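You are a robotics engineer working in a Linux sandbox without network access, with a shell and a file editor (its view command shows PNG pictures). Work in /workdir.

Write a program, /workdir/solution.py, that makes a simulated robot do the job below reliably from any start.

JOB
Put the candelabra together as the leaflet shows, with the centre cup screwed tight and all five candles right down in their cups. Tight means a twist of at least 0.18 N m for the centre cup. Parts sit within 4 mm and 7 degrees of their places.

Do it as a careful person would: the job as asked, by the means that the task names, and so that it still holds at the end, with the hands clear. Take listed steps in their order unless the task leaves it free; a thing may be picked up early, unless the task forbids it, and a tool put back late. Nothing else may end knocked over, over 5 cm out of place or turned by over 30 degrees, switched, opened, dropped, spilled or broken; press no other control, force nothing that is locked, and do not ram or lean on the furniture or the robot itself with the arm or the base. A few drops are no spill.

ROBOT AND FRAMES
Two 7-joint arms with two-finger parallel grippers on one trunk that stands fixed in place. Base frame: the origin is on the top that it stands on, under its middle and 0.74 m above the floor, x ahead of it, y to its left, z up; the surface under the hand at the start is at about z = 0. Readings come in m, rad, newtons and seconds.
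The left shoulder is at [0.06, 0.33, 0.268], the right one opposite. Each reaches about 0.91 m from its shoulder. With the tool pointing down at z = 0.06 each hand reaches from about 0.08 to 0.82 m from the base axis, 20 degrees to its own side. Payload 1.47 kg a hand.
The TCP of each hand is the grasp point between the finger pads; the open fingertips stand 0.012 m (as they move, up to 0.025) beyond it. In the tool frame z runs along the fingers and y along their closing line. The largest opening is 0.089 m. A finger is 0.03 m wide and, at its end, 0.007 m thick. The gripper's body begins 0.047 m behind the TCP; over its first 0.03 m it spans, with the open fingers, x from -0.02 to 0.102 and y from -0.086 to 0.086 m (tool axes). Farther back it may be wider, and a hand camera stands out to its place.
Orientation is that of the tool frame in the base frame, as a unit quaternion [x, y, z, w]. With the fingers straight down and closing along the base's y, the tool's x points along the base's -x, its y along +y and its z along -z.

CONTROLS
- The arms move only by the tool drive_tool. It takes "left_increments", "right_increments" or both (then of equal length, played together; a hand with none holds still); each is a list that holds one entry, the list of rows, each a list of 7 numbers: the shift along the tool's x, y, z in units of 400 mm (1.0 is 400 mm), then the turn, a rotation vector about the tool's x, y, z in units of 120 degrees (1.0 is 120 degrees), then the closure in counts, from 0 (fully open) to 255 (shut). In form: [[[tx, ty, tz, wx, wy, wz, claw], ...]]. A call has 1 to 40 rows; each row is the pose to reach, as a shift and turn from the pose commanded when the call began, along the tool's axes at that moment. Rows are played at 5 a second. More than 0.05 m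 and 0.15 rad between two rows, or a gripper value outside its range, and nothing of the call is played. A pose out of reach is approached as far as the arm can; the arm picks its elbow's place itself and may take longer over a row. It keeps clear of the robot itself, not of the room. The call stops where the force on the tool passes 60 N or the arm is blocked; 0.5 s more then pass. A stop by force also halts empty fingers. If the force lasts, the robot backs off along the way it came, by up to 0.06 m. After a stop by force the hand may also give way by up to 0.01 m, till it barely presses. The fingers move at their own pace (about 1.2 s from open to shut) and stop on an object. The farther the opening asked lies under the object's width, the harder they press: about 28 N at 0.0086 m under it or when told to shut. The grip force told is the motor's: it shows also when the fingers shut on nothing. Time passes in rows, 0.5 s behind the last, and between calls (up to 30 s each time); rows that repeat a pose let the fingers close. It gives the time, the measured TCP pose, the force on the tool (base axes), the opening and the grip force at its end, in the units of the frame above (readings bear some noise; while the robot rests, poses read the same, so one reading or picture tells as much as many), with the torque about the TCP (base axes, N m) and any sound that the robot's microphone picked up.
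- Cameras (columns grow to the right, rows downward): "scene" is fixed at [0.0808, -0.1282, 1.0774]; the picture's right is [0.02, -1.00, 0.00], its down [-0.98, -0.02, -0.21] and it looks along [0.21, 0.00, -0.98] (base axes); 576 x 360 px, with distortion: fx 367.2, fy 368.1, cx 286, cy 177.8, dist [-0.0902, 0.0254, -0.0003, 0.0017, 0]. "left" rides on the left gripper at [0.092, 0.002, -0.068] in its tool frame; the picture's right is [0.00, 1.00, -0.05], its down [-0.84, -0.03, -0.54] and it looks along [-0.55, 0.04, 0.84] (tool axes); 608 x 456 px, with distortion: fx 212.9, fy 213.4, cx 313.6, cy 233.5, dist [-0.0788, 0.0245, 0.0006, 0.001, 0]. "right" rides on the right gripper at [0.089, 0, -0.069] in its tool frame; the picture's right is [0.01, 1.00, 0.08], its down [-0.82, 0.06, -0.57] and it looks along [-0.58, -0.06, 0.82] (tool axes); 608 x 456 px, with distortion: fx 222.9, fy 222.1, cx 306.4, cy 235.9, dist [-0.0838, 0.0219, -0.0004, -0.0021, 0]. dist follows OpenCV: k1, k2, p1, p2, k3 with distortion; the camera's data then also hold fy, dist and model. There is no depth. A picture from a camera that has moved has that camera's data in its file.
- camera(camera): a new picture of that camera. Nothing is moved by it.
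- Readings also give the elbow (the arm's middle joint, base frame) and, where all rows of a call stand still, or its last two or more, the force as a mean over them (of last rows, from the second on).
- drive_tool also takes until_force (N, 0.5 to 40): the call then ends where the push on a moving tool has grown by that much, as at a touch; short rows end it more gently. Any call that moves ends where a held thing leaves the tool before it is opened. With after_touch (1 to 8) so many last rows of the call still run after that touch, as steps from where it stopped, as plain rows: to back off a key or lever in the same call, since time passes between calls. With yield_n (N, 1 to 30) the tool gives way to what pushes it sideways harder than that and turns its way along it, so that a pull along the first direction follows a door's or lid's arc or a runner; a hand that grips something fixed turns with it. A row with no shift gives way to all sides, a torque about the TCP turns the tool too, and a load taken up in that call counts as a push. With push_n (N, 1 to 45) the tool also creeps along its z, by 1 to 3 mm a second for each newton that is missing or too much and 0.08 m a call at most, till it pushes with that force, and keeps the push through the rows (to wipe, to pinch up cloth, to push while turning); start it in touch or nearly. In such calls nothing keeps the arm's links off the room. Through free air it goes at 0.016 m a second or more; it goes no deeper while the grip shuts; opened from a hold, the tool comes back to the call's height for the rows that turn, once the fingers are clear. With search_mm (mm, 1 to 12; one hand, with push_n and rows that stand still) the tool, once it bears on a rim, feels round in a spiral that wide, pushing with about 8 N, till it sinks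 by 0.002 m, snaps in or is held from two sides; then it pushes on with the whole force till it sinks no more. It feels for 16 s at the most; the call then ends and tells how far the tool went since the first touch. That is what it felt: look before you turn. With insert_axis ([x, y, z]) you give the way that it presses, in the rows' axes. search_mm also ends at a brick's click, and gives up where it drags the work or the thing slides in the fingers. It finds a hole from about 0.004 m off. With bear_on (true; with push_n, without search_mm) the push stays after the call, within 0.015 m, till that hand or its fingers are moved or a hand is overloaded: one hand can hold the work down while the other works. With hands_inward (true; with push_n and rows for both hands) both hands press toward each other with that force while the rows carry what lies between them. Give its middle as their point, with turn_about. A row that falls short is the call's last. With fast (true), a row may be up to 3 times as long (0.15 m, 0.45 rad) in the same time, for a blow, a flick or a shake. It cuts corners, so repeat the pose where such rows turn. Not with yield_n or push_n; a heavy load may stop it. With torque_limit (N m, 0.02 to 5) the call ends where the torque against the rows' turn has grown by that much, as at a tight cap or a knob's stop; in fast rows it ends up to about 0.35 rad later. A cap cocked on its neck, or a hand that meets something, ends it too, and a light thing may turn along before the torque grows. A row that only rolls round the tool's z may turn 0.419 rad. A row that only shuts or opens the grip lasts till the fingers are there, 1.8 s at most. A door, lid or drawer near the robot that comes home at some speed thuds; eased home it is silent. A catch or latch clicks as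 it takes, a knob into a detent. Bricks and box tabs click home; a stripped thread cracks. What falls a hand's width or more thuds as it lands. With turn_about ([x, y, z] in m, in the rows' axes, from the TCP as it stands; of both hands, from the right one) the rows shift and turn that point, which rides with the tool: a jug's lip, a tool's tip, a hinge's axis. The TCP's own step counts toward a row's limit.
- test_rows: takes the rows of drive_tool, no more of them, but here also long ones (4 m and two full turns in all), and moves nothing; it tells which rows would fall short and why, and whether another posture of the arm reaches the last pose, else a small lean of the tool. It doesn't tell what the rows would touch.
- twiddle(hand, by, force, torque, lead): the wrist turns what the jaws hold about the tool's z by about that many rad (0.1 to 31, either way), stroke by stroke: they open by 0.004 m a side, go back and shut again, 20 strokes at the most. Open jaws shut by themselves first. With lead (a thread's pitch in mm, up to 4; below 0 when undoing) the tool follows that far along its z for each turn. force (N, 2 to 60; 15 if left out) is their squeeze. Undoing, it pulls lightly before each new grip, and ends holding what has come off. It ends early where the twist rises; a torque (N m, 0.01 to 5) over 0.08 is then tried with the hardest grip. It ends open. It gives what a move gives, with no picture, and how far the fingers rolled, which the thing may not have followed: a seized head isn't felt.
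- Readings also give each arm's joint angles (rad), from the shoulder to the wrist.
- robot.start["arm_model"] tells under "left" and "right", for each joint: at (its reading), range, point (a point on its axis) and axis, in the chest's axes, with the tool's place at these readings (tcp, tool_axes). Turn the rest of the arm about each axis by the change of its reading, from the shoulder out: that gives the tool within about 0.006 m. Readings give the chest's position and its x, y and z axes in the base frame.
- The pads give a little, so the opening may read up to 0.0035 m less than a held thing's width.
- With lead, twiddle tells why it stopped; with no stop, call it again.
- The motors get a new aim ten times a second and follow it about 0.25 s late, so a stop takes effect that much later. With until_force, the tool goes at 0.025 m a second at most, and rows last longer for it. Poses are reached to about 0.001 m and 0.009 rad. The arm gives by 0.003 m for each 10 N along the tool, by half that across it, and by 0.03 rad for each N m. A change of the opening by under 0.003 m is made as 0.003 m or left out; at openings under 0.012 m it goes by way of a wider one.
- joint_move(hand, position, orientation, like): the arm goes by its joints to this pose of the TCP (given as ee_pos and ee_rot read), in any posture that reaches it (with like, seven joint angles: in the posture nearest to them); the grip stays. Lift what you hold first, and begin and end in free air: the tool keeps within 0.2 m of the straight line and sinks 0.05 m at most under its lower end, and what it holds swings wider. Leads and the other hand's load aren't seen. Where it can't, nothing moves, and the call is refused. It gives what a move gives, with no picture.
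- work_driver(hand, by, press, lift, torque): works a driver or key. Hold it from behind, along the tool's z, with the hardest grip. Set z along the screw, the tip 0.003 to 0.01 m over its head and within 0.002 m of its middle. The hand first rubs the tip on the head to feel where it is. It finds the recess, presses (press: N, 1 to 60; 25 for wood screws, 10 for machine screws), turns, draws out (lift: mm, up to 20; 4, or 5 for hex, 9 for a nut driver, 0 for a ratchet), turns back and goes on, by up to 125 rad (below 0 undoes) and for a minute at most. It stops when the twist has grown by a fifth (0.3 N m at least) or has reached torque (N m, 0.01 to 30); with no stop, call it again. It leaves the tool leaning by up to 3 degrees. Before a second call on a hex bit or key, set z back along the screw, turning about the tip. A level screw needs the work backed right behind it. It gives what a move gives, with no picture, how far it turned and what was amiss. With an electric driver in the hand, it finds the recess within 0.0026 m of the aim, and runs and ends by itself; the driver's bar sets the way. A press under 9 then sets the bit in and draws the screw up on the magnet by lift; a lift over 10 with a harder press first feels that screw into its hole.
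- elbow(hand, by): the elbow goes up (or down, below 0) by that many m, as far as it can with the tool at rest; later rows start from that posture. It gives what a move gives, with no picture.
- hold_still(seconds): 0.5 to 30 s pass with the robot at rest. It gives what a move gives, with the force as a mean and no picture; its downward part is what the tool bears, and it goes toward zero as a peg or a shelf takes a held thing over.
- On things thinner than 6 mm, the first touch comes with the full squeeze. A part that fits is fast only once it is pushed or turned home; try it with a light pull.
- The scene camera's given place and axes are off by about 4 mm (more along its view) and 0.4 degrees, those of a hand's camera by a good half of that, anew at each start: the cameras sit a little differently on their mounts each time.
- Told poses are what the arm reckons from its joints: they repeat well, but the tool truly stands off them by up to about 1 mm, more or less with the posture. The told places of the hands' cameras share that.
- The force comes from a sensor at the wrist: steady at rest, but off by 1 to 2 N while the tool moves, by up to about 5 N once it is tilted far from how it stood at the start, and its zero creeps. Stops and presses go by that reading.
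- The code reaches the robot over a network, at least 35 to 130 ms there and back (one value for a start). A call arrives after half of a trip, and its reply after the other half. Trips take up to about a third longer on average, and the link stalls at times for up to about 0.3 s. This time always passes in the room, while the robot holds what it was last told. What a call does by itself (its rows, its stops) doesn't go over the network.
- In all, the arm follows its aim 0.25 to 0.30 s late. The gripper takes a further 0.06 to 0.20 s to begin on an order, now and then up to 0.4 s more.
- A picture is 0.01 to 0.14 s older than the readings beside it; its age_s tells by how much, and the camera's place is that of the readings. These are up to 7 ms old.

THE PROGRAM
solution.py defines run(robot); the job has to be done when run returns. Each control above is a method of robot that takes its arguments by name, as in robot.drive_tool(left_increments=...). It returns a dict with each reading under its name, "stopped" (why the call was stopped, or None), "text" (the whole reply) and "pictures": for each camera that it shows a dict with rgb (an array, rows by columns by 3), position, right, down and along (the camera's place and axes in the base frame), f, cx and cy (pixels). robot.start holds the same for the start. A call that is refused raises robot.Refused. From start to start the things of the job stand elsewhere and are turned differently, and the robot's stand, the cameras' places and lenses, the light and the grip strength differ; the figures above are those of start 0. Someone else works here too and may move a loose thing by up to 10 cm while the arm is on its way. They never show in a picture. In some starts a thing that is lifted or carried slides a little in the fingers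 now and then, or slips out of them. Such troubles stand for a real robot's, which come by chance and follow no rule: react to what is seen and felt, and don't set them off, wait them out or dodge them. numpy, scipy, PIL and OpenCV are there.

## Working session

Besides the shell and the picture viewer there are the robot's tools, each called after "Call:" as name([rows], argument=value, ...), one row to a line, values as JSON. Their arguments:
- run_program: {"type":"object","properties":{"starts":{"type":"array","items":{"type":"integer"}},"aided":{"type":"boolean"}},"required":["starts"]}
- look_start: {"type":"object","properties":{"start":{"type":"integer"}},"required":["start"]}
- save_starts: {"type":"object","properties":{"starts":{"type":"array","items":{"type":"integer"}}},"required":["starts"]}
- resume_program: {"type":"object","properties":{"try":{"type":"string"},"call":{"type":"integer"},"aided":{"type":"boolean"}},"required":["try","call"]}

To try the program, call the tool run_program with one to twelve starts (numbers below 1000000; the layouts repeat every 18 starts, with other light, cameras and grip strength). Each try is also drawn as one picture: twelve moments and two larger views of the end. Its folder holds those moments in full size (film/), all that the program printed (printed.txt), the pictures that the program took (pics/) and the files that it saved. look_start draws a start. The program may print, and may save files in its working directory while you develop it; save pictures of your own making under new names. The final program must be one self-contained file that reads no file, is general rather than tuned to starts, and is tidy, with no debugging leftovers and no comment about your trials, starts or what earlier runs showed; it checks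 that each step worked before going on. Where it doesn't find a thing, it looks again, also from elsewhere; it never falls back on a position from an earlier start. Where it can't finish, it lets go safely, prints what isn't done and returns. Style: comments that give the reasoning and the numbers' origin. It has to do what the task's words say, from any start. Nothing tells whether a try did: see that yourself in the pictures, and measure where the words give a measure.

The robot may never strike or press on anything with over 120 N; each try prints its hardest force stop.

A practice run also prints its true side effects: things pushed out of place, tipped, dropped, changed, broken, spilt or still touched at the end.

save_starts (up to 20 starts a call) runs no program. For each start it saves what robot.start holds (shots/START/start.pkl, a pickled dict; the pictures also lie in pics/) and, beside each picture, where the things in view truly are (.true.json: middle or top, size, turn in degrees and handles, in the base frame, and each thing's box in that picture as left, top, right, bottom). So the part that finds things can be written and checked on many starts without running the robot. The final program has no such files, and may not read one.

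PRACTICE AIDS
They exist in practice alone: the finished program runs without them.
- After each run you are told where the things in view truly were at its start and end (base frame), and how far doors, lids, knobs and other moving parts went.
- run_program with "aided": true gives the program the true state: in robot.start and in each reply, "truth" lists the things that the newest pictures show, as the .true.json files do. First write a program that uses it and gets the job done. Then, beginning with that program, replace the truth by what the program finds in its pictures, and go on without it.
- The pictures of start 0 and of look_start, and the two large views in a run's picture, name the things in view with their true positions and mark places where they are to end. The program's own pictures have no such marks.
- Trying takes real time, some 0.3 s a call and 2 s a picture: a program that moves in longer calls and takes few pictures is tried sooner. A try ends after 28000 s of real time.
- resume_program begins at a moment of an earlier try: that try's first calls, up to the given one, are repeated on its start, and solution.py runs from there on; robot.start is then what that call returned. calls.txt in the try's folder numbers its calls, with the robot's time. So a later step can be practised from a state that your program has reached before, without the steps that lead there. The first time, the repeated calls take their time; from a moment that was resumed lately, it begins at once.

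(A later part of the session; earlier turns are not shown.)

```bash
cd /workdir && cat src/p3_room.py
```

```text
# ---------------------------------------------------------------------------
# The table and what stands on it
# ---------------------------------------------------------------------------

class Table:
    """Wherever a camera has seen cloth, the sight line is free. All else counts as taken."""

    CELL = 0.01
    TALLEST = 0.28  # the leaflet, at 0.265, is the tallest thing on the table

    def __init__(self):
        self.level = -0.005  # midway in the range that the robot's stand allows, till it is felt
        self.xs, self.ys = 0.35 + span(0.75, self.CELL), span(1.0, self.CELL)  # all that the arms reach
        self.cells = lattice(self.xs, self.ys, [0.0])
        self.heights = np.full(len(self.cells), self.TALLEST)
        self.edges = None

    def carve(self, view):
        for height in np.arange(0, self.TALLEST - 0.01, 0.02):
            open_cells = np.flatnonzero(self.heights > height)
            pixels = view.project(self.cells[open_cells] + (self.level + height) * Z)
            framed = view.frames(pixels)
            column, row = pixels[framed].round().astype(int).T
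            self.heights[open_cells[framed][view.cloth[row, column] > 0]] = height
        bare = ndimage.binary_opening((self.heights == 0).reshape(len(self.xs), -1), np.ones((4, 4)))
        self.edges = ConvexHull(self.cells[bare.ravel(), :2]).equations

    def inset(self, points):
        """How far points lie within the table's outline. Any side may be a wall, but for those behind the robot."""
        beyond = points[..., :2] @ self.edges[:, :2].T + self.edges[:, 2]
        return -np.where((self.edges[:, 0] < -0.3) & (points[..., 2:3] > self.TALLEST), -1, beyond).max(-1)

    def height_at(self, point):
        return self.heights[norm((self.cells - point)[:, :2]).argmin()]

    def claim(self, thing):
        """Take a recognised part off the map; from now on its own shape stands for it."""
        # A standing candle has its block, 24 mm high, for up to 45 mm round it.
        in_block = thing.shape is CANDLE and thing.pose[2, 2] > 0.9
        close = np.flatnonzero(norm((self.cells - thing.middle)[:, :2]) < 0.2)
        close = close[cKDTree(thing.cloud[:, :2]).query(self.cells[close, :2])[0] < (0.045 if in_block else 0.025)]
        self.heights[close] = np.minimum(self.heights[close], 0.024 * in_block)

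    def clutter(self):
        """Surface points of all that the map holds."""
        heights = self.heights * (self.inset(self.cells) > 0)
        lowest = ndimage.minimum_filter(heights.reshape(len(self.xs), -1), 3).ravel()
        layers = [self.cells[(lowest < z) & (z < heights)] + z * Z for z in np.arange(0.01, self.TALLEST, 0.02)]
        return np.concatenate(layers + [(self.cells + heights[:, None] * Z)[heights > 0]]) + self.level * Z


# ---------------------------------------------------------------------------
# The arms
# ---------------------------------------------------------------------------

DOWN = turn(Y, np.pi)
ROW_SHIFT, ROW_TURN = 0.02, 0.1  # an easy pace, at 5 rows a second


class Trouble(Exception):
    """A step did not work out."""


class NoWay(Trouble):
    """A move was not made, so nothing has been disturbed."""


class Hopeless(Exception):
    """Trying again is of no use."""


def pinch(gap, margin):
    """A cost that is 0 with the margin kept and 1 at touch."""
    return (1 - gap / margin).clip(0, None) ** 2


TOO_RISKY = 1.3  # for a sum of such costs


def box_gap(points, boxes):
    """Each point's distance from the nearest box; below zero inside."""
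    beyond = np.maximum(boxes[:, None, 0] - points, points - boxes[:, None, 1])
    return (norm(beyond.clip(0, None)) + beyond.max(-1).clip(None, 0)).min(0)


def straight(start, goal, step):
    """Poses a row apart, from start (left out) to goal."""
    move = inv(start) @ goal
    rows = int(max(norm(place(move)) / step, norm(rotvec(move)) / ROW_TURN)) + 1
    shares = np.arange(1, rows + 1) / rows
    return start @ shift(shares[:, None] * place(move)) @ turn(rotvec(move), shares)


def legs(a, b, step):
    """Joint angles from a (left out) to b; the last joint has a short lever and may go thrice as far."""
    return np.linspace(a, b, int(np.ceil((abs(b - a) / (1, 1, 1, 1, 1, 1, 3)).max() / step)) + 1)[1:]


class Arm:
    def __init__(self, robot, name):
        self.robot, self.name, self.reading = robot, name, robot.start
        model, chest = robot.start["arm_model"][name], shift(robot.start["chest position"])
        chest[:3, :3] = np.transpose(robot.start["chest axes"])
        self.rest, self.range = np.array(model["at"]), np.array(model["range"])
        self.pivots, self.axes = carry(chest, np.array(model["point"])), unit(np.array(model["axis"]) @ chest[:3, :3].T)
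        self.rest_tool = shift(model["tcp"])
        self.rest_tool[:3, :3] = np.transpose(model["tool_axes"])
        self.rest_tool = chest @ self.rest_tool
        self.shoulder = self.pivots[0]
        self.mount = Mount()
        self.aim, self.claw = self.pose, 0
        # The thing in the hand, the grasp chosen, its true pose in the tool frame, and the opening at which it was taken.
        self.held, self.grasp, self.grip, self.width = None, None, None, 0.0
        self.first_view = self.look()
        self.eye = carry(inv(self.pose), self.first_view.eye)

    def read(self, what):
        return np.array(self.reading[f"{self.name}_{what}"], float)

    @property
    def pose(self):
        return shift(self.read("ee_pos")) @ turn(Rotation.from_quat(self.read("ee_rot")).as_rotvec())

    @property
    def opening(self):
        return float(self.read("opening"))

    def look(self):
        picture = self.robot.camera(camera=self.name)["pictures"][self.name]
        return View(picture, self.mount, self.pose, self.opening)

    def chain(self, angles):
        """Tool poses, joint pivots and joint axes for rows of joint angles."""
        pose, pivots, axes = shift(0 * angles[:, :3]), [], []
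        for pivot, axis, angle in zip(self.pivots, self.axes, (angles - self.rest).T):
            pivots.append(pose[:, :3, :3] @ pivot + place(pose))
            axes.append(pose[:, :3, :3] @ axis)
            pose = pose @ about(pivot, turn(axis, angle))
        return pose @ self.rest_tool, np.stack(pivots, 1), np.stack(axes, 1)

    def solve(self, poses):
        """Joint angles for tool poses with the elbow up (third joint at 0), and by how much they miss."""
        bearing = heading(place(poses) - 0.25 * poses[:, :3, 2] - self.shoulder)
        side = np.sign(self.axes[0, 2])  # the arms mirror each other
        angles = np.tile([0, 0, 0, 1.2, 0, 1.2, 0.0], (len(poses), 1))
        angles[:, 0] = side * bearing
        angles[:, 6] = side * (bearing - heading(poses[:, :3, 1]) - np.pi / 2)
        for _ in range(14):
            tool, pivots, axes = self.chain(angles)
            error = np.hstack([place(poses) - place(tool), 0.3 * rotvec(poses @ inv(tool))])
            jacobian = np.dstack([np.cross(axes, place(tool)[:, None] - pivots), 0.3 * axes])
            jacobian[:, 2] = 0
            step = (jacobian @ np.linalg.solve(jacobian.swapaxes(1, 2) @ jacobian + 1e-4 * np.eye(6), error[..., None]))[..., 0]
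            angles += step / np.maximum(1, abs(step).max(1, keepdims=True) / 0.4)
        return wrap(angles), norm(error)

    def balls(self, angles):
        """The arm as spheres (x, y, z, radius): upper arm and elbow, forearm and wrist, hand, camera."""
        tool, pivots, _ = self.chain(angles)
        shoulder, elbow, wrist, flange = pivots[:, 0], pivots[:, 3], pivots[:, 5], pivots[:, 6]
        eye = tool[:, :3, :3] @ self.eye + place(tool)
        spheres = [(a + share * (b - a), radius) for a, b, sizes in (
            (shoulder, elbow, {0: 0.11, 0.35: 0.08, 0.7: 0.09, 1: 0.11}),
            (elbow, wrist, {0.25: 0.08, 0.5: 0.06, 0.75: 0.06, 1: 0.07}),
            (flange, place(tool), {-0.6: 0.06, 0: 0.06, 0.5: 0.08, 0.9: 0.05})) for share, radius in sizes.items()]
        return np.stack([np.c_[centre, np.full(len(angles), radius)] for centre, radius in spheres + [(eye, 0.035)]], 1)

    def note(self, reading, aim=None):
        """Take in a reply. Tells why the arm stopped early, or None."""
        self.reading = reading
        # Rows count from the commanded pose, which the motors follow in steps of 1 mm and 0.5 degrees.
        # Keeping track of it avoids adding up these roundings.
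        self.aim = self.pose if aim is None or self.miss(aim) > 4 * MM else aim
        if self.held:
            self.held.pose = self.pose @ self.grip
            if self.opening < self.width - 3 * MM:
                lost, self.held = self.held, None
                raise Trouble(f"the {lost.shape.name} slipped out of the {self.name} hand")
        return reading["stopped"]

    def miss(self, goal):
        """How far the tool is from a pose; a turn counts as at 0.1 m from the TCP."""
        error = inv(self.pose) @ goal
        return np.maximum(norm(place(error)), 0.1 * norm(rotvec(error)))

    def drive(self, poses, **options):
        moves = inv(self.aim) @ poses
        rows = np.c_[place(moves) / 0.4, rotvec(moves) / (120 * DEG), np.full(len(moves), self.claw)]
        return self.note(self.robot.drive_tool(**{f"{self.name}_increments": [rows.tolist()]}, **options), poses[-1])

    def move(self, goal):
        if self.drive(np.concatenate([straight(self.aim, goal, ROW_SHIFT), [goal]])) or self.miss(goal) > 0.01:
            raise Trouble(f"the {self.name} hand was held up")

    def feel(self, goal, force, step=4 * MM):
        """Move toward a pose till the push has grown by so many newtons. Tells whether it did."""
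        start, way = self.aim, place(goal) - place(self.aim)
        if not self.drive(straight(start, goal, max(step, norm(way) / 39)), until_force=force):
            return False
        self.aim = shift(unit(way) * (unit(way) @ (place(self.pose) - place(goal)))) @ goal
        return True

    def press(self, force, seconds, wring=0.0, **options):
        """Push along the tool with that force, following whatever gives way, and roll to and fro by wring."""
        rolls = wring * np.sin(np.arange(1, round(5 * seconds) + 1) * np.pi / 4)
        self.drive(self.aim @ turn(Z, rolls), push_n=force, **options)
        self.aim = self.pose

    def swing(self, goal, angles):
        try:
            reply = self.robot.joint_move(hand=self.name, position=place(goal).tolist(), like=angles.tolist(),
                                          orientation=Rotation.from_matrix(goal[:3, :3]).as_quat().tolist())
        except self.robot.Refused as refusal:
            raise NoWay(f"the {self.name} arm refused a move: {refusal}") from refusal
        if self.note(reply, goal):
            raise Trouble(f"the {self.name} arm did not get there: {reply['stopped']}")

    def open_to(self, opening):
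        self.claw = int(np.clip(255 * (1 - opening / WIDEST), 0, 255))
        self.drive(np.array([self.aim] * 2))


class Planner:
    """Moves the arms clear of the table, the things on it and each other."""

    def __init__(self, robot):
        self.robot, self.table, self.things = robot, Table(), []
        self.arms = [Arm(robot, name) for name in ("left", "right")]
        for view in [View(robot.start["pictures"]["scene"], Mount())] + [arm.first_view for arm in self.arms]:
            self.table.carve(view)

    def other(self, arm):
        return self.arms[arm is self.arms[0]]

    def obstacles(self, skip=()):
        return np.concatenate([self.table.clutter()] + [thing.cloud for thing in self.things if thing not in skip])

    def judge(self, arm, opening, points, alone=False):
        """A function that gives the risk of tool poses: 0 is easy, from 1 on something touches or is out of reach.

        points are the obstacles on the table. alone leaves out the hand's load and the other arm, which will make room.
        """
        bodies = [(np.eye(4), hand_boxes(opening))]
        if arm.held and not alone:
            bodies.append((arm.grip, np.array([[arm.held.shape.low, arm.held.shape.high]])))
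        corners = np.concatenate([carry(frame, lattice(*box.T)) for frame, boxes in bodies for box in boxes])
        tree = cKDTree(points)
        # The camera pole at the origin and the arms' columns are higher than the table's map.
        balls = [(0, 0, z, 0.05) for z in np.arange(0.05, 0.9, 0.05)]
        balls += [(*a.shoulder[:2], z, 0.065) for a in self.arms for z in np.arange(0.05, 0.3, 0.05)]
        rival = self.other(arm).balls(self.other(arm).read("joint angles")[None])[0]
        balls = np.vstack([balls, rival[:1] if alone else rival])

        def gap(pose, spots):
            return np.min([box_gap(carry(inv(pose @ frame), spots), boxes) for frame, boxes in bodies], axis=0)

        def risk(poses, angles=None):
            angles, miss = arm.solve(poses) if angles is None else (angles, 0)
            # Near a joint's end the elbow swings out; a stretched elbow or straight wrist is singular.
            spare = np.minimum(angles - arm.range[:, 0], arm.range[:, 1] - angles)
            cost = (pinch(spare, 0.45).sum(1) + pinch(2.75 - angles[:, 3], 0.4) + pinch(angles[:, 5] - 0.1, 0.4)
                    + pinch(2.2 - abs(angles[:, 4]), 0.7) + np.minimum(miss / MM, 10))
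            links, outer = arm.balls(angles)[:, 2:9], carry(poses, corners)
            cost += pinch((norm(links[:, :, None, :3] - balls[:, :3]) - links[..., 3:] - balls[:, 3])[:, 2:].min((1, 2)), 0.03)
            cost += pinch((tree.query(links[..., :3], distance_upper_bound=0.15)[0] - links[..., 3])[:, 2:].min(1), 0.03)
            cost += pinch((self.table.inset(links) - links[..., 3]).min(1) + 0.02, 0.04)
            cost += pinch(self.table.inset(outer).min(1) + 0.01, 0.04) + pinch(outer[..., 2].min(1) - self.table.level, 1.5 * MM)
            cost += pinch(carry(poses, arm.eye[None])[:, 0, 2] - 0.02 - self.table.level, 0.015)
            for index in np.flatnonzero(cost < 5):
                pose = poses[index]
                near = points[((points > outer[index].min(0) - 0.02) & (points < outer[index].max(0) + 0.02)).all(1)]
                cost[index] += pinch(gap(pose, near).min(initial=1), 0.02)
                cost[index] += pinch((gap(pose, balls[:, :3]) - balls[:, 3]).min(), 0.03)
            return cost

        return risk

    def routes(self, arm, goal):
        """Ways to a goal as lists of joint angles, the plainest and lowest first."""
        ends = np.array([arm.pose, goal])
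        now, end = arm.read("joint angles"), arm.solve(ends)[0][1]
        floors = [0] + [z for z in (0.17, 0.23, 0.29, 0.35, 0.42) if z > ends[:, 2, 3].min()]
        # A detour rolls the hand at one spot of the way only, drawn in toward the shoulder and away from walls.
        for detour, floor in itertools.product([None, *lattice((0.5, 0, 1), (0, 0.1, 0.2))], floors):
            lifts = (floor - ends[:, 2, 3]).clip(0, None)
            corners, miss = arm.solve(shift(lifts[:, None] * Z) @ ends)
            a, b = np.where(lifts[:, None] > 0, corners, [now, end])
            route = [now, a, b, end]
            if detour is not None:
                spot = arm.chain((a + detour[0] * (b - a))[None])[0]
                via, miss = arm.solve(shift(detour[1] * unit((arm.shoulder - place(spot)) * (1, 1, 0))) @ spot)
                route[2:2] = np.r_[via[0, :6], a[6]], np.r_[via[0, :6], b[6]]
            if miss.max() < MM:
                yield route

    def travel(self, arm, goal, yielding=False):
        """Long moves go by the joints: along rows the arm would swing its elbow out as the hand turns."""
        if not yielding:
            self.make_room(arm, goal)
        risk = self.judge(arm, arm.opening, self.obstacles([arm.held]))
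        best, least = None, 1
        for route in self.routes(arm, goal):
            angles = np.concatenate([route[:1]] + [legs(a, b, 0.06) for a, b in zip(route, route[1:])])
            risks = risk(arm.chain(angles)[0], angles)
            # A tight start or goal is no fault of the way; what counts is a risk that rises in between.
            worst = (risks - np.maximum(np.minimum.accumulate(risks), np.minimum.accumulate(risks[::-1])[::-1])).max()
            if worst < least - 0.05 and risks[-1] < TOO_RISKY:
                best, least = route, worst
            if least < 0.1:
                break
        if best is None:
            raise NoWay(f"no free way for the {arm.name} hand")
        for angles in np.concatenate([legs(a, b, 1.0) for a, b in zip(best, best[1:])])[:-1]:
            arm.swing(arm.chain(angles[None])[0][0], angles)
        arm.swing(goal, best[-1])

    def make_room(self, arm, goal):
        """Take the other arm away from this one's way to a goal."""
        ways = [np.linspace(*arm.solve(shift(rise * Z) @ np.array([arm.pose, goal]))[0], 6) for rise in (0, 0.15)]
        self.park(self.other(arm), arm.balls(np.concatenate(ways)).reshape(-1, 4))

    def park(self, arm, busy):
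        """If an arm is near these spheres, draw it in, high up by its shoulder."""
        def crowding(angles):
            balls = arm.balls(angles)[:, 2:, None]
            return pinch((norm(balls[..., :3] - busy[:, :3]) - balls[..., 3] - busy[:, 3]).min((1, 2)), 0.25)

        now = crowding(arm.read("joint angles")[None])[0]
        if now < 0.3:
            return
        outward = np.sign(arm.shoulder[1]) * np.arange(-40, 121, 20) * DEG  # never behind the camera pole
        bearing, radius, height, roll = lattice(outward, (0.23, 0.32), (0.34, 0.48, 0.62), span(1.6, 1.6)).T
        spots = (shift(arm.shoulder * (1, 1, 0)) @ turn(Z, bearing) @ shift(np.c_[radius, 0 * radius, height])
                 @ turn(Z, np.pi + roll) @ DOWN)
        crowded, risk = crowding(arm.solve(spots)[0]), self.judge(arm, arm.opening, self.obstacles())(spots)
        cost = crowded + risk + 0.3 * height + 0.1 * arm.miss(spots)
        for index in np.argsort(cost)[:12]:
            if risk[index] < 0.7 and crowded[index] < 0.8 * now:
                with contextlib.suppress(NoWay):
                    self.travel(arm, spots[index], yielding=True)
                    return

    def look_at(self, point, distance, arms=None, bearing=None):
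        """A picture of a point from above, by the hand that gets there best; None if neither does.

        With a bearing the camera stands 25 degrees off the vertical to that side.
        """
        yaw, lean, slant = lattice(np.arange(12) * 30 * DEG, (0, 20 * DEG), (15 * DEG, 25 * DEG, 35 * DEG)).T
        # The fingers hide what lies more than 40 degrees from the tool's axis.
        rays = np.c_[-np.sin(slant), 0 * slant, np.cos(slant)]
        poses = shift(point) @ turn(Z, yaw) @ turn(Y, lean) @ DOWN
        sight = -(poses[:, :3, :3] @ rays[..., None])[..., 0]
        wanted = Z if bearing is None else (turn(Z, bearing) @ turn(Y, 25 * DEG))[:3, 2]
        options = []
        for arm in arms or [arm for arm in self.arms if not arm.held]:
            spots = poses @ shift(-distance * rays - arm.eye)
            risk = self.judge(arm, WIDEST, self.obstacles(), alone=True)(spots)
            cost = risk + 0.5 * norm(sight - wanted) + 0.2 * abs(slant - 25 * DEG) + 0.2 * arm.miss(spots)
            options += [(cost[i], arm, spots[i]) for i in np.argsort(cost)[:2] if risk[i] < 0.7]
        for _, arm, spot in sorted(options, key=lambda option: option[0]):
            with contextlib.suppress(NoWay):
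                self.travel(arm, spot)
                if arm.claw:
                    arm.open_to(WIDEST)
                view = arm.look()
                self.table.carve(view)
                return view
        return None
```

```bash
cd /workdir && cat src/p4_find.py src/p5_look.py
```

```text
# ---------------------------------------------------------------------------
# Finding the parts
# ---------------------------------------------------------------------------

UPRIGHT, LYING, INVERTED = np.eye(4), turn(X, np.pi / 2), turn(X, np.pi)
# How each part can rest, and the turn about the vertical after which it looks the same from afar (0: round).
TOPPLED = [(turn(X, roll * DEG), 2 * np.pi) for roll in (77.5, 101.5)]  # a branch rocks over its sockets' flanges
RESTS = {FOOT: [(UPRIGHT, 0)],
         LONG: [(UPRIGHT, np.pi), *TOPPLED],
         SHORT: [(UPRIGHT, np.pi), *TOPPLED],
         CANDLE: [(UPRIGHT, 0)] + [(LYING @ turn(X, prop), 2 * np.pi) for prop in (0, 0.3, -0.3)],  # one end on the block
         PAN: [(UPRIGHT, 0), (INVERTED, 0)],
         CUP: [(UPRIGHT, 0), (INVERTED, 0), (LYING, 2 * np.pi)],
         BEAD: [(UPRIGHT, 0), (LYING, np.pi)]}


def rested(shape, poses, level):
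    """The poses raised or lowered till the part's lowest point is at that level."""
    return shift((level - carry(poses, shape.points)[..., 2].min(-1))[..., None] * Z) @ poses


def may_be(colour, tints):
    """Which tints may be of that colour. The ranges overlap, since hues and light vary."""
    # Redness is about 0.65 for wax and 0.05 for metal; yellowness about 0.75 for brass and 0.3 for silver.
    redness, yellowness = tints[..., 0] - 0.4 * tints[..., 1], tints[..., 1]
    return {"red": redness > 0.32, "gold": (redness < 0.45) & (yellowness > 0.42),
            "silver": (redness < 0.3) & (yellowness < 0.65)}[colour]


def has_its_colour(thing, views):
    spots = np.concatenate([sample(np.dstack([view.tints, view.cloth]), view.project(thing.cloud)) for view in views])
    return spots[:, 3].mean() < 0.7 and may_be(thing.shape.colour, np.median(spots[spots[:, 3] < 0.8], 0))


class Plan:
    """The table from above: where do the pictures agree that something stands, and where something red?"""

    CELL = 0.003

    def __init__(self, table, views, known):
        self.table = table
        xs, ys = 0.38 + span(0.48, self.CELL), span(0.85, self.CELL)
        self.cells = lattice(xs, ys, [table.level]).reshape(len(xs), len(ys), 3)
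        within = table.inset(self.cells) > 0.02  # the foot of a wall is no part
        for thing in known:  # left out, so that a part right beside one still stands out
            low = thing.cloud[thing.cloud[:, 2] < table.level + 0.045]
            near = norm((self.cells - thing.middle)[..., :2]) < thing.shape.radius + 0.01
            within[near] &= cKDTree(low[:, :2]).query(self.cells[near][:, :2])[0] > 5 * MM
        # One slice cuts all that lies on the table, two more cut standing candles.
        points = self.cells[within] + np.array([0.01, 0.035, 0.09])[:, None, None] * Z
        votes = np.zeros(points.shape)
        for view in views:
            pixels = view.project(points)
            framed = view.frames(pixels)
            column, row = pixels[framed].round().astype(int).T
            votes[framed] += np.c_[np.ones(len(row)), view.cloth[row, column], may_be("red", view.tints[row, column])]
        bare, red = np.moveaxis(votes[..., 1:] / (votes[..., :1] + 0.1), -1, 0)
        solid = (1 - 2.5 * bare).clip(0, None)
        self.solid, self.red_low, self.red_high = np.zeros((3, len(xs), len(ys)), np.float32)
        self.solid[within], self.red_low[within], self.red_high[within] = solid[0], (solid * red)[0], (solid * red)[1:].min(0)

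    def proposals(self, shape, rest, period, count):
        """Poses at which the part's footprint is best filled and best set off from its surroundings."""
        poses = rested(shape, turn(Z, np.arange(0, period or 1e-3, 0.008 / shape.radius)) @ rest @ shift(-shape.middle), 0)
        half = int(shape.radius / self.CELL) + 8
        # Shadows and blur widen what isn't cloth by about two cells.
        layer, halo = (self.solid, 2.3) if shape is not CANDLE else (self.red_low if period else self.red_high, 1)
        scores = []
        for points in carry(poses, shape.points):
            outside = np.ones((2 * half + 1,) * 2, bool)
            outside[tuple((points[:, :2].T / self.CELL).round().astype(int) + half)] = False
            inner = ndimage.binary_fill_holes(ndimage.distance_transform_edt(outside) <= halo)
            ring = ndimage.binary_dilation(inner, iterations=3) & ~inner
            scores.append(cv2.filter2D(layer, -1, inner / inner.sum() - ring / ring.sum()))
        best = ndimage.gaussian_filter(np.max(scores, 0), 1)
        peaks = (best == ndimage.maximum_filter(best, 9)) & (best > 0.1)
        order = np.argsort(-best[peaks])[:count]
        return shift(self.cells[peaks][order]) @ poses[np.argmax(scores, 0)[peaks][order]]


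def fineness(view, point):
    """Pixels to a metre at that point."""
    return view.focal[0] / norm(point - view.eye)


def clearest(thing, views, count):
    """The views that show the thing whole and largest."""
    def merit(view):
        return (view.shows(thing.cloud).mean() - 0.5) * fineness(view, thing.middle) * unit(view.eye - thing.middle)[2]

    merits = np.array([merit(view) for view in views])
    return [views[i] for i in np.argsort(-merits)[:count] if merits[i] > 0]


def seek(group, views, reach, swing=0.0, others=()):
    """Shift the group along the table and turn it about the vertical to where it agrees best, coarse to fine."""
    pixel = 1 / max(fineness(view, group[0].middle) for view in views)
    radius = max(thing.shape.radius for thing in group)
    while reach > 1.5 * pixel:
        step = max(reach / 8, pixel)
        x, y, yaw = lattice(span(reach, step), span(reach, step), span(swing, 2 * step / radius)).T
        motions = shift(np.c_[x, y, 0 * x]) @ about(group[0].middle, turn(Z, yaw))
        best = motions[agreement(group, views, motions, others, blur=0.5 * step / pixel, most=150).argmax()]
        for thing in group:
            thing.pose = best @ thing.pose
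        reach, swing = 1.4 * step, min(swing, 3 * step / radius)


def track(group, views, others, reach, swing=0.0):
    """Fit things that rest on the table anew, near where they were. Tells how well they agree then."""
    if group[0].shape is CANDLE:  # its lower end may be hidden in the block
        views = [view.near(carry(group[0].pose, 0.1 * Z), 0.075) for view in views]
    seek(group, views, reach, swing, others)
    refine(group, views, [2 * MM, 2 * MM, 0, 0, 0, min(swing, 3 * DEG)], others, reaches=(2.5, 1.5))
    return agreement(group, views, others=others)[0]


def prop_up(thing, views, others):
    """Fit a thing that may lean on another, by ever smaller random trials. Tells how well it agrees then."""
    shape, chance = thing.shape, np.random.default_rng(0)
    levers = np.sqrt(shape.radius ** 2 - (shape.high - shape.middle) ** 2)
    for reach in np.array([9, 7, 5, 3, 2]) * MM:
        trials = reach * chance.normal(size=(1500, 6)) * np.linspace(0, 1, 1500)[:, None] ** 0.2
        poses = shift(trials[:, :3] * (0.5, 0.5, 1)) @ thing.pose @ about(shape.middle, turn(trials[:, 3:] / levers))
        blur = 0.3 * reach * fineness(views[0], thing.middle)
        thing.pose = poses[agreement([thing], views, poses @ inv(thing.pose), others, blur, most=150).argmax()]
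    refine([thing], views, np.r_[[MM] * 3, MM / levers], others, frame=thing.pose @ shift(shape.middle), reaches=(2.5, 1.5))
    return track([thing], views, others, 0)


def hugs(thing, others):
    """Whether a thing lies so close to another that it may be no more than that one's edges."""
    tree = cKDTree(thing.cloud)
    return any(norm((other.middle - thing.middle)[:2]) < 0.015 or (tree.query(other.cloud)[0] < 3 * MM).sum() > 12
               for other in others if other is not thing)


def pierces(thing, others):
    """Whether a thing reaches into another, by more than the few points that may where they touch."""
    def sunk(a, b):
        return b.shape.contains(carry(inv(b.pose), a.cloud)).sum()

    return any(sunk(thing, other) + sunk(other, thing) > 12 for other in others)


def candidates(shape, plan, views, others):
    """Things of this shape that the pictures may show, with their agreement, the likeliest first."""
    found = []
    for rest, period in RESTS[shape]:
        for pose in plan.proposals(shape, rest, period, 4 if shape.radius > 0.08 else 20):
            thing = Thing(shape, pose)
            shown = clearest(thing, views, 4)
            if shown and has_its_colour(thing, shown):
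                seek([thing], shown, 0.012, 0.016 / shape.radius if period else 0)
                # From afar a pan looks the same either way up; upright is the likelier.
                found.append((agreement([thing], shown)[0] - 0.15 * (rest is INVERTED), thing))
    # Where the map shows something tall, it is more likely a tin or an arm's base.
    return sorted(found, key=lambda pair: plan.table.height_at(pair[1].middle) / 2 + 0.3 * hugs(pair[1], others) - pair[0])


# ---------------------------------------------------------------------------
# Looking round
# ---------------------------------------------------------------------------

KIT = {LONG: 1, SHORT: 1, PAN: 4, BEAD: 1, CANDLE: 5, CUP: 1}
BRANCHES = (LONG, SHORT)
# The least agreement at which a part counts as seen: well over half of what it gives in its true place.
SEEN = {FOOT: 0.3, LONG: 0.3, SHORT: 0.3, PAN: 0.5, BEAD: 0.42, CANDLE: 0.47, CUP: 0.28}
STUD_TOP = 0.161


def upright(thing):
    return thing.pose[2, 2] > 0.9


def round_from_above(thing):
    return thing.shape not in BRANCHES and abs(thing.pose[2, 2]) > 0.9


def plumb(arm, point):
    """The tool at that point, straight down and rolled as it is now."""
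    return shift(point) @ turn(Z, heading(arm.pose[:3, 1]) - np.pi / 2) @ DOWN


class Lookout(Planner):
    """Finds the parts and keeps their places up to date."""

    def __init__(self, robot):
        super().__init__(robot)
        self.foot, self.built = None, []  # built: the foot and all that is on it

    def look_round(self):
        """Roll each hand on the spot, to learn how far the table extends before the arms go anywhere."""
        for arm in self.arms:
            start = arm.pose
            for roll in (110 * DEG, -110 * DEG):
                with contextlib.suppress(NoWay):
                    self.travel(arm, start @ turn(Z, roll), yielding=True)
                    self.table.carve(arm.look())

    def survey(self, again):
        """Pictures of the whole table; each time again they are taken from another side."""
        views, bearing = [], again * 2.1 if again else None
        for arm in self.arms[::-1]:
            for row, y in enumerate((0.09, 0.29, 0.5)):
                for x in (0.58, 0.38, 0.18)[::(-1) ** row]:
                    point = np.array([x, np.sign(arm.shoulder[1]) * y, self.table.level])
                    if self.table.inset(point) > 0:
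                        views.append(self.look_at(point, 0.4, [arm], bearing) or self.look_at(point, 0.45, None, bearing))
        return [view for view in views if view]

    def circle(self, point, distances, arms=None):
        """Pictures of a point from all round, one for each distance."""
        views = (self.look_at(point, distance, arms, 2 * np.pi * index / len(distances))
                 for index, distance in enumerate(distances))
        return [view for view in views if view]

    def identify(self, thing):
        """Tell from close by how a part lies, and how well it agrees then."""
        shape, others = thing.shape, [t for t in self.things if t is not thing]
        close = max(0.2, 2 * shape.radius)
        views = self.circle(thing.middle, [close] * 3) or self.circle(thing.middle, [close + 0.1] * 3)
        stride, swing = (np.pi, 6 * DEG) if shape in BRANCHES else (60 * DEG, 30 * DEG)  # a branch's line is plain from afar
        fits = []
        for rest, period in RESTS[shape] if views else ():
            for yaw in heading(thing.pose[:3, 0]) + np.arange(0, period or 1, stride):
                pose = shift(thing.middle) @ turn(Z, yaw) @ rest @ shift(-shape.middle)
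                guess = Thing(shape, rested(shape, pose, self.table.level))
                # The rarer ways to lie have to fit clearly better. Candles are mostly propped up, by their block.
                doubt = 0.06 * (rest is INVERTED)
                fits.append((track([guess], views, others, 0.015, swing * bool(period)), doubt, copy.copy(guess)))
                if shape is not FOOT and fits[-1][0] > 0.4 * max(fit[0] for fit in fits):
                    fits.append((prop_up(guess, views, others), doubt + 0.1 * (shape is not CANDLE), guess))
        possible = [(score, doubt, guess.pose) for score, doubt, guess in fits
                    if guess.cloud[:, 2].min() > self.table.level - 3 * MM and not pierces(guess, others)]
        score, _, thing.pose = max(possible, key=lambda fit: fit[0] - fit[1], default=(0, 0, thing.pose))
        return score

    def find(self, wanted, views, fallen=False):
        """Those parts of the wanted shapes that the pictures show; they join the known things."""
        plan, found = Plan(self.table, views, self.things), []
        for shape in (shape for shape in (FOOT, *KIT) if shape in wanted):
            count, doubts = wanted.count(shape), 0
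            for score, thing in candidates(shape, plan, views, self.things):
                if count == 0 or doubts == 4:
                    break
                # A fallen part may lie on one of another kind.
                if score < SEEN[shape] / 3 or hugs(thing, [t for t in self.things if t.shape is shape or not fallen]):
                    continue
                self.things.append(thing)
                if fallen or shape is CUP or score < SEEN[shape] or not upright(thing):
                    score = self.identify(thing)
                elif shape is CANDLE:  # the holes of its block end 4 mm above the table
                    thing.pose = shift(4 * MM * Z) @ thing.pose
                if score < SEEN[shape] + 0.15 * hugs(thing, self.things):
                    self.things.remove(thing)
                    doubts += 1
                else:
                    self.table.claim(thing)
                    found.append(thing)
                    count -= 1
        return found

    def has_strayed(self, thing, views):
        shown, others = clearest(thing, views, 4), [t for t in self.things if t is not thing]
        return len(shown) > 1 and track([copy.copy(thing)], shown, others, 6 * MM) < 0.8 * SEEN[thing.shape]

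    def find_again(self, thing):
        """The pose of a thing that isn't where it was: look close by first, then all over the table."""
        last = thing.middle * (1, 1, 0) + self.table.level * Z
        for attempt in range(4):
            # While the hands look for it, it stays among the obstacles.
            views = self.survey(attempt - 1) if attempt else self.circle(last, [0.42] * 4)
            # In falling, it may have knocked others out of place.
            lost = [thing] + [t for t in self.things if t not in self.built + [thing]
                              and (attempt or norm(t.middle - last) < 0.3) and self.has_strayed(t, views)]
            everything, poses = self.things, {}
            self.things = [t for t in everything if t not in lost + self.built * (thing is self.foot)]
            try:
                found = self.find([t.shape for t in lost], views, fallen=thing is not self.foot)
            finally:
                self.things = everything
            for old, new in sorted(itertools.product(lost, found), key=lambda pair: norm(pair[0].middle - pair[1].middle)):
                if old.shape is new.shape and old not in poses and new in found:
                    poses[old] = new.pose
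                    found.remove(new)
            for stray in lost[1:]:
                stray.pose = poses.get(stray, stray.pose)
            if thing in poses:
                return poses[thing]
        raise Hopeless(f"the {thing.shape.name} is nowhere to be seen")

    def sight_post(self, views):
        """Find which way the foot's square post faces."""
        post = [view.near(carry(self.foot.pose, 0.125 * Z), 0.03) for view in views]
        poses = self.foot.pose @ turn(Z, np.arange(-45, 45, 3) * DEG)
        scores = [agreement([Thing(FOOT, pose)], post)[0] for pose in poses]
        self.foot.pose = poses[ndimage.gaussian_filter1d(scores, 1, mode="wrap").argmax()]
        refine([self.foot], post, [0, 0, 0, 0, 0, 2 * DEG], reaches=(2, 1.5))

    def circle_post(self, arms=None):
        """Five sides, so that each picture sees the square at another angle."""
        return self.circle(carry(self.foot.pose, 0.13 * Z), (0.22, 0.15, 0.22, 0.15, 0.22), arms)

    def feel_level(self, arm):
        """Touch the foot's stud with the shut fingers: that gives the table's level."""
        over = plumb(arm, carry(self.foot.pose, (STUD_TOP + fingertip(0)) * Z))
        self.travel(arm, shift(0.02 * Z) @ over)
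        arm.open_to(0)
        touched = arm.feel(shift(-0.008 * Z) @ over, 2, step=MM)
        level = place(arm.pose)[2] - fingertip(0) - STUD_TOP
        arm.move(shift(0.03 * Z) @ over)
        if not touched:
            raise Trouble("the foot's stud is not where it was seen")
        self.table.level, self.foot.pose = level, rested(FOOT, self.foot.pose, level)

    def calibrate(self):
        """Learn how each hand's camera sits, from pictures all round the foot."""
        foot, taken = self.foot, []
        for arm in sorted(self.arms, key=lambda arm: norm(arm.shoulder - foot.middle)):
            arm.mount.error = np.eye(4)
            views = self.circle_post([arm])
            if len(views) < 2:
                continue
            seek([foot], views, 0.012)
            for _ in range(2):
                refine([foot], views, [5 * MM, 5 * MM, 5 * MM * (not taken), 0, 0, 0], mount=arm.mount, reaches=(5, 3, 2, 1.5))
                if not taken:
                    self.sight_post(views)
            if min(agreement([foot], [view])[0] for view in views) < SEEN[FOOT]:
                raise Trouble("the foot can't be made out clearly")
            if not taken:
                self.feel_level(arm)
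                refine([foot], views, [2 * MM, 2 * MM, 0, 0, 0, 0], mount=arm.mount)
            taken += views
        self.sight_post(taken)

    def missing(self):
        return [shape for shape, count in KIT.items() for _ in range(count - sum(t.shape is shape for t in self.things))]

    def take_stock(self):
        """Find the foot, calibrate on it, then find the other parts."""
        views = [arm.first_view for arm in self.arms]
        self.look_round()
        for again in range(4):
            with contextlib.suppress(Trouble):
                views = self.survey(again) + views * (again == 0)
                if not self.built:
                    self.things = []
                    for self.foot in self.find([FOOT], views):
                        self.calibrate()
                        self.built = [self.foot]
                if self.built and len(self.missing()) == len(self.find(self.missing(), views)):
                    return
        raise Hopeless("not found: " + ", ".join(shape.name for shape in (self.missing() if self.built else [FOOT])))

    def sight_stand(self, views):
        """Bring the place of the foot and all on it up to date. Tells whether it is still about there."""
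        if not views:
            return False
        before = [thing.pose for thing in self.built]
        seek(self.built, views, 0.012, others=self.things)
        for thing in self.built:
            if thing.shape in BRANCHES:  # each has 6 degrees of play to either side on the post
                group = [thing] + [t for t in self.built if abs(carry(inv(thing.pose), t.middle)[0]) > 0.05]
                swings = about(thing.middle, turn(Z, span(14 * DEG, 0.5 * DEG)))
                best = swings[agreement(group, views, swings, self.things, blur=1).argmax()]
                for member in group:
                    member.pose = best @ member.pose
                refine(group, views, [0, 0, 0, 0, 0, DEG], self.things, reaches=(2.5, 1.5))
        if track(self.built, views, self.things, 0, DEG * (len(self.built) > 1)) > SEEN[FOOT]:
            return True
        for thing, pose in zip(self.built, before):
            thing.pose = pose
        return False

    def regain_stand(self):
        """Make sure of the stand's place after a mishap, which may have shifted or turned it."""
        if self.sight_stand(self.circle(self.foot.middle, [0.35] * 2)):
            return
        motion = shift(place(self.find_again(self.foot)) - place(self.foot.pose))
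        for thing in self.built:
            thing.pose = motion @ thing.pose
        bare = len(self.built) == 1
        views = self.circle_post() if bare else self.circle(self.foot.middle, [0.35] * 3)
        if views:
            track(self.built, views, self.things, 0.004, 0 if bare else np.pi)
        if not self.sight_stand(views):
            raise Trouble("the foot can't be made out clearly")
        if bare:
            self.sight_post(views)
```

```bash
cd /workdir && cat src/p6_handle.py
```

```text
# ---------------------------------------------------------------------------
# Handling the parts
# ---------------------------------------------------------------------------

PLAY = 0.02  # the jaws open that much wider than the part
HOVER = 0.06  # the hand takes a last look from that far off
BARRED = 9.0  # the cost of what can't be done
STOPOVER = 0.6  # the cost of setting a part down on its way, where a hand can take it afresh
ON_EDGE = turn(X, 77 * DEG)  # a pan that is let go like this falls the right way up


class Grasp:
    """A hold across a round stretch of a part, with the tool at a slant to that stretch's axis, the frame's z."""

    def __init__(self, frame, width, floor, slant):
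        tool, ahead = turn(Y, slant) @ DOWN, -1 if slant > 0 else 1
        corner = carry(tool, np.array([ahead * 0.015, 0, fingertip(width)]))  # the lowest one of the pads
        # The nearer the slant is to 45 degrees, the more that corner alone touches the part, so it goes on the axis.
        past = np.clip(-6 * MM / np.tan(1.99 * abs(slant) + 1e-6), -0.015, 0.015)
        self.tool, self.width = frame @ shift((ahead * past, 0, floor) - corner) @ tool, width
        self.awkwardness = 0.35 * min(abs(slant), 0.6) + 3 * abs(frame[0, 3])


def grasps(*holds):
    slants = np.array([0, 12, -12, 22, -22, 32, -32, 41, -41, 52, 62, -62, 90, -90]) * DEG
    return [Grasp(*hold, slant) for hold in holds for slant in slants]


def by_socket(arm, floor):
    """Holds with the jaws closing along a branch, by which a fallen one can be rolled back up."""
    return [(shift(arm * X) @ turn(Z, roll), 0.028, floor) for roll in (np.pi / 2, -np.pi / 2)]


# Each hold gives its frame, its width, and the height in that frame down to which the fingers reach: just clear of the
# table, of a collar or bow, or of the candles next door. A part's first grasp is the one by which it is fitted.
GRASPS = {LONG: grasps((UPRIGHT, 0.032, 0.003), *by_socket(0.115, 0.022)),
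          SHORT: grasps((UPRIGHT, 0.032, 0.003), *by_socket(0.085, 0.029)),
          BEAD: grasps((UPRIGHT, 0.037, 0.003)),
          PAN: grasps((UPRIGHT, 0.055, 0.002), (INVERTED, 0.055, -0.009)),
          CUP: grasps((UPRIGHT, 0.0285, 0.028), (INVERTED, 0.034, -0.028)),
          CANDLE: grasps((UPRIGHT, 0.021, 0.058), (INVERTED, 0.021, -0.04))}

# The start and the goal are poses of the part, turned about its axis to suit the hand. The final move goes to its seat.
Move = collections.namedtuple("Move", "cost arm grasp start goal final", defaults=[None] * 5)


class Seat:
    """Where a part belongs on another, and how far above that place it comes free."""

    def __init__(self, part, base, offset, depth):
        self.part, self.base, self.offset, self.depth = part, base, offset, depth

    @property
    def pose(self):
        return self.base.pose @ self.offset

    @property
    def grips(self):
        """Whether the part is a candle stuck in its socket: pulling at it would lift the whole stand."""
        return self.part.shape is CANDLE and norm(place(self.part.pose) - place(self.pose)) < self.depth - 5 * MM


class Handler(Lookout):
    """Chooses hand and grasp, picks parts up and sets them down."""

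    def __init__(self, robot):
        super().__init__(robot)
        # After each mishap more chance enters the choice, so that another grasp gets its turn.
        self.mishaps, self.chance = 0, np.random.default_rng(0)

    def tools(self, grasp, poses):
        """Tool poses that hold a part at these poses, raised if the fingers would graze the table."""
        tools = poses @ grasp.tool
        lowest = carry(tools, lattice((-0.016, 0.016), (-grasp.width / 2, grasp.width / 2), [fingertip(grasp.width)]))
        return shift((self.table.level + 0.002 - lowest[..., 2].min(-1)).clip(0, None)[..., None] * Z) @ tools

    def beside(self, seat):
        """The obstacles for a hand at a seat: all but the post or socket itself."""
        points = self.obstacles([seat.part])
        return points[norm((points - place(seat.pose))[:, :2]) > 0.021]

    def efforts(self, arm, grasp, shape, poses, points):
        """For each pose of a part: the least cost of holding it there, and that pose turned about its axis to suit."""
        spun_poses = poses[:, None] @ turn(Z, np.arange(0, 360, 180 if shape in BRANCHES else 22.5) * DEG)
        tools = self.tools(grasp, spun_poses.reshape(-1, 4, 4))
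        cost = BARRED * ((abs(tools[:, 2, 1]) > 0.2) | (tools[:, 2, 2] > -0.4))  # the jaws close level, from above
        for way in (0 * Z, -HOVER * tools[:, :3, 2], 2 * HOVER * Z):
            left = cost < TOO_RISKY
            if left.any():
                risk = self.judge(arm, grasp.width + PLAY, points, alone=True)
                cost[left] = np.maximum(cost[left], risk((shift(way) @ tools)[left]))
        # Of equally safe grasps, take a plain one near the hand, at an easy distance from the shoulder.
        cost += BARRED * (cost >= TOO_RISKY) + grasp.awkwardness + 0.1 * arm.miss(tools) + abs(tools[:, 2, 1])
        cost += 0.3 * abs(norm((place(tools) - arm.shoulder)[:, :2]) - 0.4)
        cost += 0.05 * self.mishaps * (self.chance.random(len(cost)) + 2 * self.chance.random())
        cost = cost.reshape(len(poses), -1)
        return cost.min(1), spun_poses[np.arange(len(poses)), cost.argmin(1)]

    def takings(self, thing):
        """The ways to take a thing from where it is, the cheapest first."""
        points, moves = self.obstacles([thing]), []
        for arm, grasp in itertools.product(self.arms, GRASPS[thing.shape]):
            (cost,), (start,) = self.efforts(arm, grasp, thing.shape, thing.pose[None], points)
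            moves.append(Move(cost, arm, grasp, start))
        return sorted(moves, key=lambda move: move.cost)

    def spots(self, thing, rest):
        """Poses at which a part could be set down, away from the branches and best where both hands reach."""
        shape = thing.shape
        points = lattice(np.arange(0.1, 0.7, 0.04), span(0.68, 0.04), [0])
        room = cKDTree(self.obstacles([thing])[:, :2]).query(points[:, :2])[0] - shape.radius
        free = (room > 0.015) & (self.table.inset(points) > 0.12) & (norm((points - self.foot.middle)[:, :2]) > 0.19)
        points = points[free][np.argsort((norm(points - 0.3 * X) - 2 * room.clip(0, 0.05))[free])[:16]]
        if len(points) == 0:
            raise NoWay("no room on the table")
        yaws = np.arange(1 if rest is UPRIGHT and shape not in BRANCHES else 8) * 45 * DEG
        poses = shift(points)[:, None] @ turn(Z, yaws) @ rest @ shift(-shape.middle)
        return rested(shape, poses.reshape(-1, 4, 4), self.table.level)

    def plan(self, seat, aside):
        """The next move of a part toward its seat; with aside, one that leaves it on the table.

        The goals come in stages: 0 is the seat, 1 upright on the table, 2 on its side there.
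        """
        part, shape = seat.part, seat.part.shape
        points, takings = self.obstacles([part]), self.takings(part)

        @cache
        def goals(stage):
            """Their poses, and the cost that remains after each."""
            if stage == 0:
                return seat.pose[None], 0
            poses = self.spots(part, UPRIGHT if stage == 1 else ON_EDGE if shape is PAN else LYING)
            remains = np.full(len(poses), BARRED)
            for arm, grasp in itertools.product(self.arms, GRASPS[shape]):
                onward = delivery(stage - 1, arm, grasp)[0]
                if onward < BARRED:
                    remains = np.minimum(remains, self.efforts(arm, grasp, shape, poses, points)[0] + onward)
            return poses, remains + STOPOVER

        @cache
        def delivery(stage, arm, grasp):
            """The cost to the end and the best goal, once the part is held that way."""
            if stage == 0 and grasp is not GRASPS[shape][0]:
                return BARRED, None
            poses, remains = goals(stage)
            costs, poses = self.efforts(arm, grasp, shape, poses, points if stage else self.beside(seat))
            return (costs + remains).min(), poses[(costs + remains).argmin()]

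        best = Move(BARRED)
        for stage, move in itertools.product(range(aside, 3), takings):
            if move.cost + stage * (STOPOVER + 0.4) < best.cost:  # a stopover's two further grasps cost 0.4 at least
                onward, goal = delivery(stage, move.arm, move.grasp)
                if move.cost + onward < best.cost:
                    best = move._replace(cost=move.cost + onward, goal=goal, final=stage == 0)
        if not best.arm:
            raise NoWay(f"neither hand gets at the {shape.name}")
        return best

    def take(self, thing, move):
        """Shut the fingers on a thing, after a last look at it."""
        arm, grasp, shape, thing.pose = move.arm, move.grasp, thing.shape, move.start
        arm.open_to(grasp.width + PLAY)
        for _ in range(3):
            self.travel(arm, self.tools(grasp, thing.pose) @ shift(-HOVER * Z))
            before, swing = thing.pose, 0 if round_from_above(thing) else 0.01 / shape.radius
            if track([thing], [arm.look()], self.things, 0.015, swing) < SEEN[shape]:
                thing.pose = before
                raise Trouble(f"the {shape.name} is not where it was")
            if norm(carry(before, shape.cloud) - thing.cloud).max() < 6 * MM:
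                break
        tool = self.tools(grasp, thing.pose)
        if arm.feel(tool, 5) or arm.miss(tool) > 3 * MM:
            raise Trouble(f"the {arm.name} hand met something on its way to the {shape.name}")
        arm.open_to(0)
        # The pads give, so the opening may read up to 3.5 mm under the part's width.
        if not -5 * MM < arm.opening - grasp.width < 3 * MM:
            raise Trouble(f"the {shape.name} is not between the fingers as it should be")
        arm.held, arm.grasp, arm.grip, arm.width = thing, grasp, inv(arm.pose) @ thing.pose, arm.opening
        arm.grip[1, 3] -= carry(arm.grip @ grasp.tool, 0.02 * Z)[1]  # the jaws centre it

    def pick(self, thing, move):
        self.take(thing, move)
        move.arm.move(shift(HOVER * Z) @ move.arm.aim)

    def sight_held(self, arm, view):
        """Measure how the part sits between the pads, where it may have slid or swivelled."""
        thing, tool = arm.held, arm.pose
        pads, swivel = tool @ shift(0.015 * Z), 3 * DEG * (thing.shape in BRANCHES)
        x, z, pitch, yaw = lattice(span(6 * MM, 1.5 * MM), np.arange(-3, 13, 1.5) * MM, span(8 * DEG, 4 * DEG),
                                   span(2 * swivel, 2 * DEG)).T
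        motions = pads @ shift(np.c_[x, 0 * x, z]) @ turn(Y, pitch) @ turn(Z, yaw) @ inv(pads)
        slid = Thing(thing.shape, motions[agreement([thing], [view], motions, blur=1.5).argmax()] @ thing.pose)
        refine([thing], [view], [MM, MM, 0, DEG, 2 * DEG, swivel], frame=pads)
        refine([slid], [view], [MM, MM, MM, DEG, 2 * DEG, swivel], frame=pads)
        # One picture tells depth poorly, so a slide counts only if it fits clearly better.
        if agreement([slid], [view])[0] > agreement([thing], [view])[0] + 0.04:
            thing.pose = slid.pose
        arm.grip = inv(tool) @ thing.pose

    def let_go(self, arm):
        arm.held = None
        arm.open_to(arm.opening + PLAY)
        arm.move(arm.aim @ shift(-0.07 * Z))

    def set_down(self, arm, goal):
        thing = arm.held
        self.travel(arm, shift(0.04 * Z) @ goal @ inv(arm.grip))
        self.sight_held(arm, arm.look())
        tool = goal @ inv(arm.grip)
        arm.move(shift(0.02 * Z) @ tool)
        arm.feel(shift(-3 * MM * Z) @ tool, 3, step=1.5 * MM)
        self.let_go(arm)
        thing.pose = goal

    def put_away(self, arm):
        """Set the held part down on any free spot; if there is no way to one, gently on what is below it."""
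        thing = arm.held
        for rest in (UPRIGHT, LYING):
            costs, goals = self.efforts(arm, arm.grasp, thing.shape, self.spots(thing, rest), self.obstacles([thing]))
            for index in np.argsort(costs)[:min(4, (costs < BARRED).sum())]:
                with contextlib.suppress(NoWay):
                    self.set_down(arm, goals[index])
                    return
        arm.feel(rested(thing.shape, thing.pose, self.table.level - 3 * MM) @ inv(arm.grip), 3)
        self.let_go(arm)

    def free_hands(self):
        """Back the hands out of whatever they are at, and set down what they hold."""
        for arm in self.arms:
            low = place(arm.pose)[2] < 0.28
            if low and not arm.held and arm.claw == 255:
                arm.open_to(arm.opening + PLAY)
            if low:
                arm.feel(shift(HOVER * Z) @ arm.aim if arm.held else arm.aim @ shift(-HOVER * Z), 12)
            if arm.held:
                self.put_away(arm)
```

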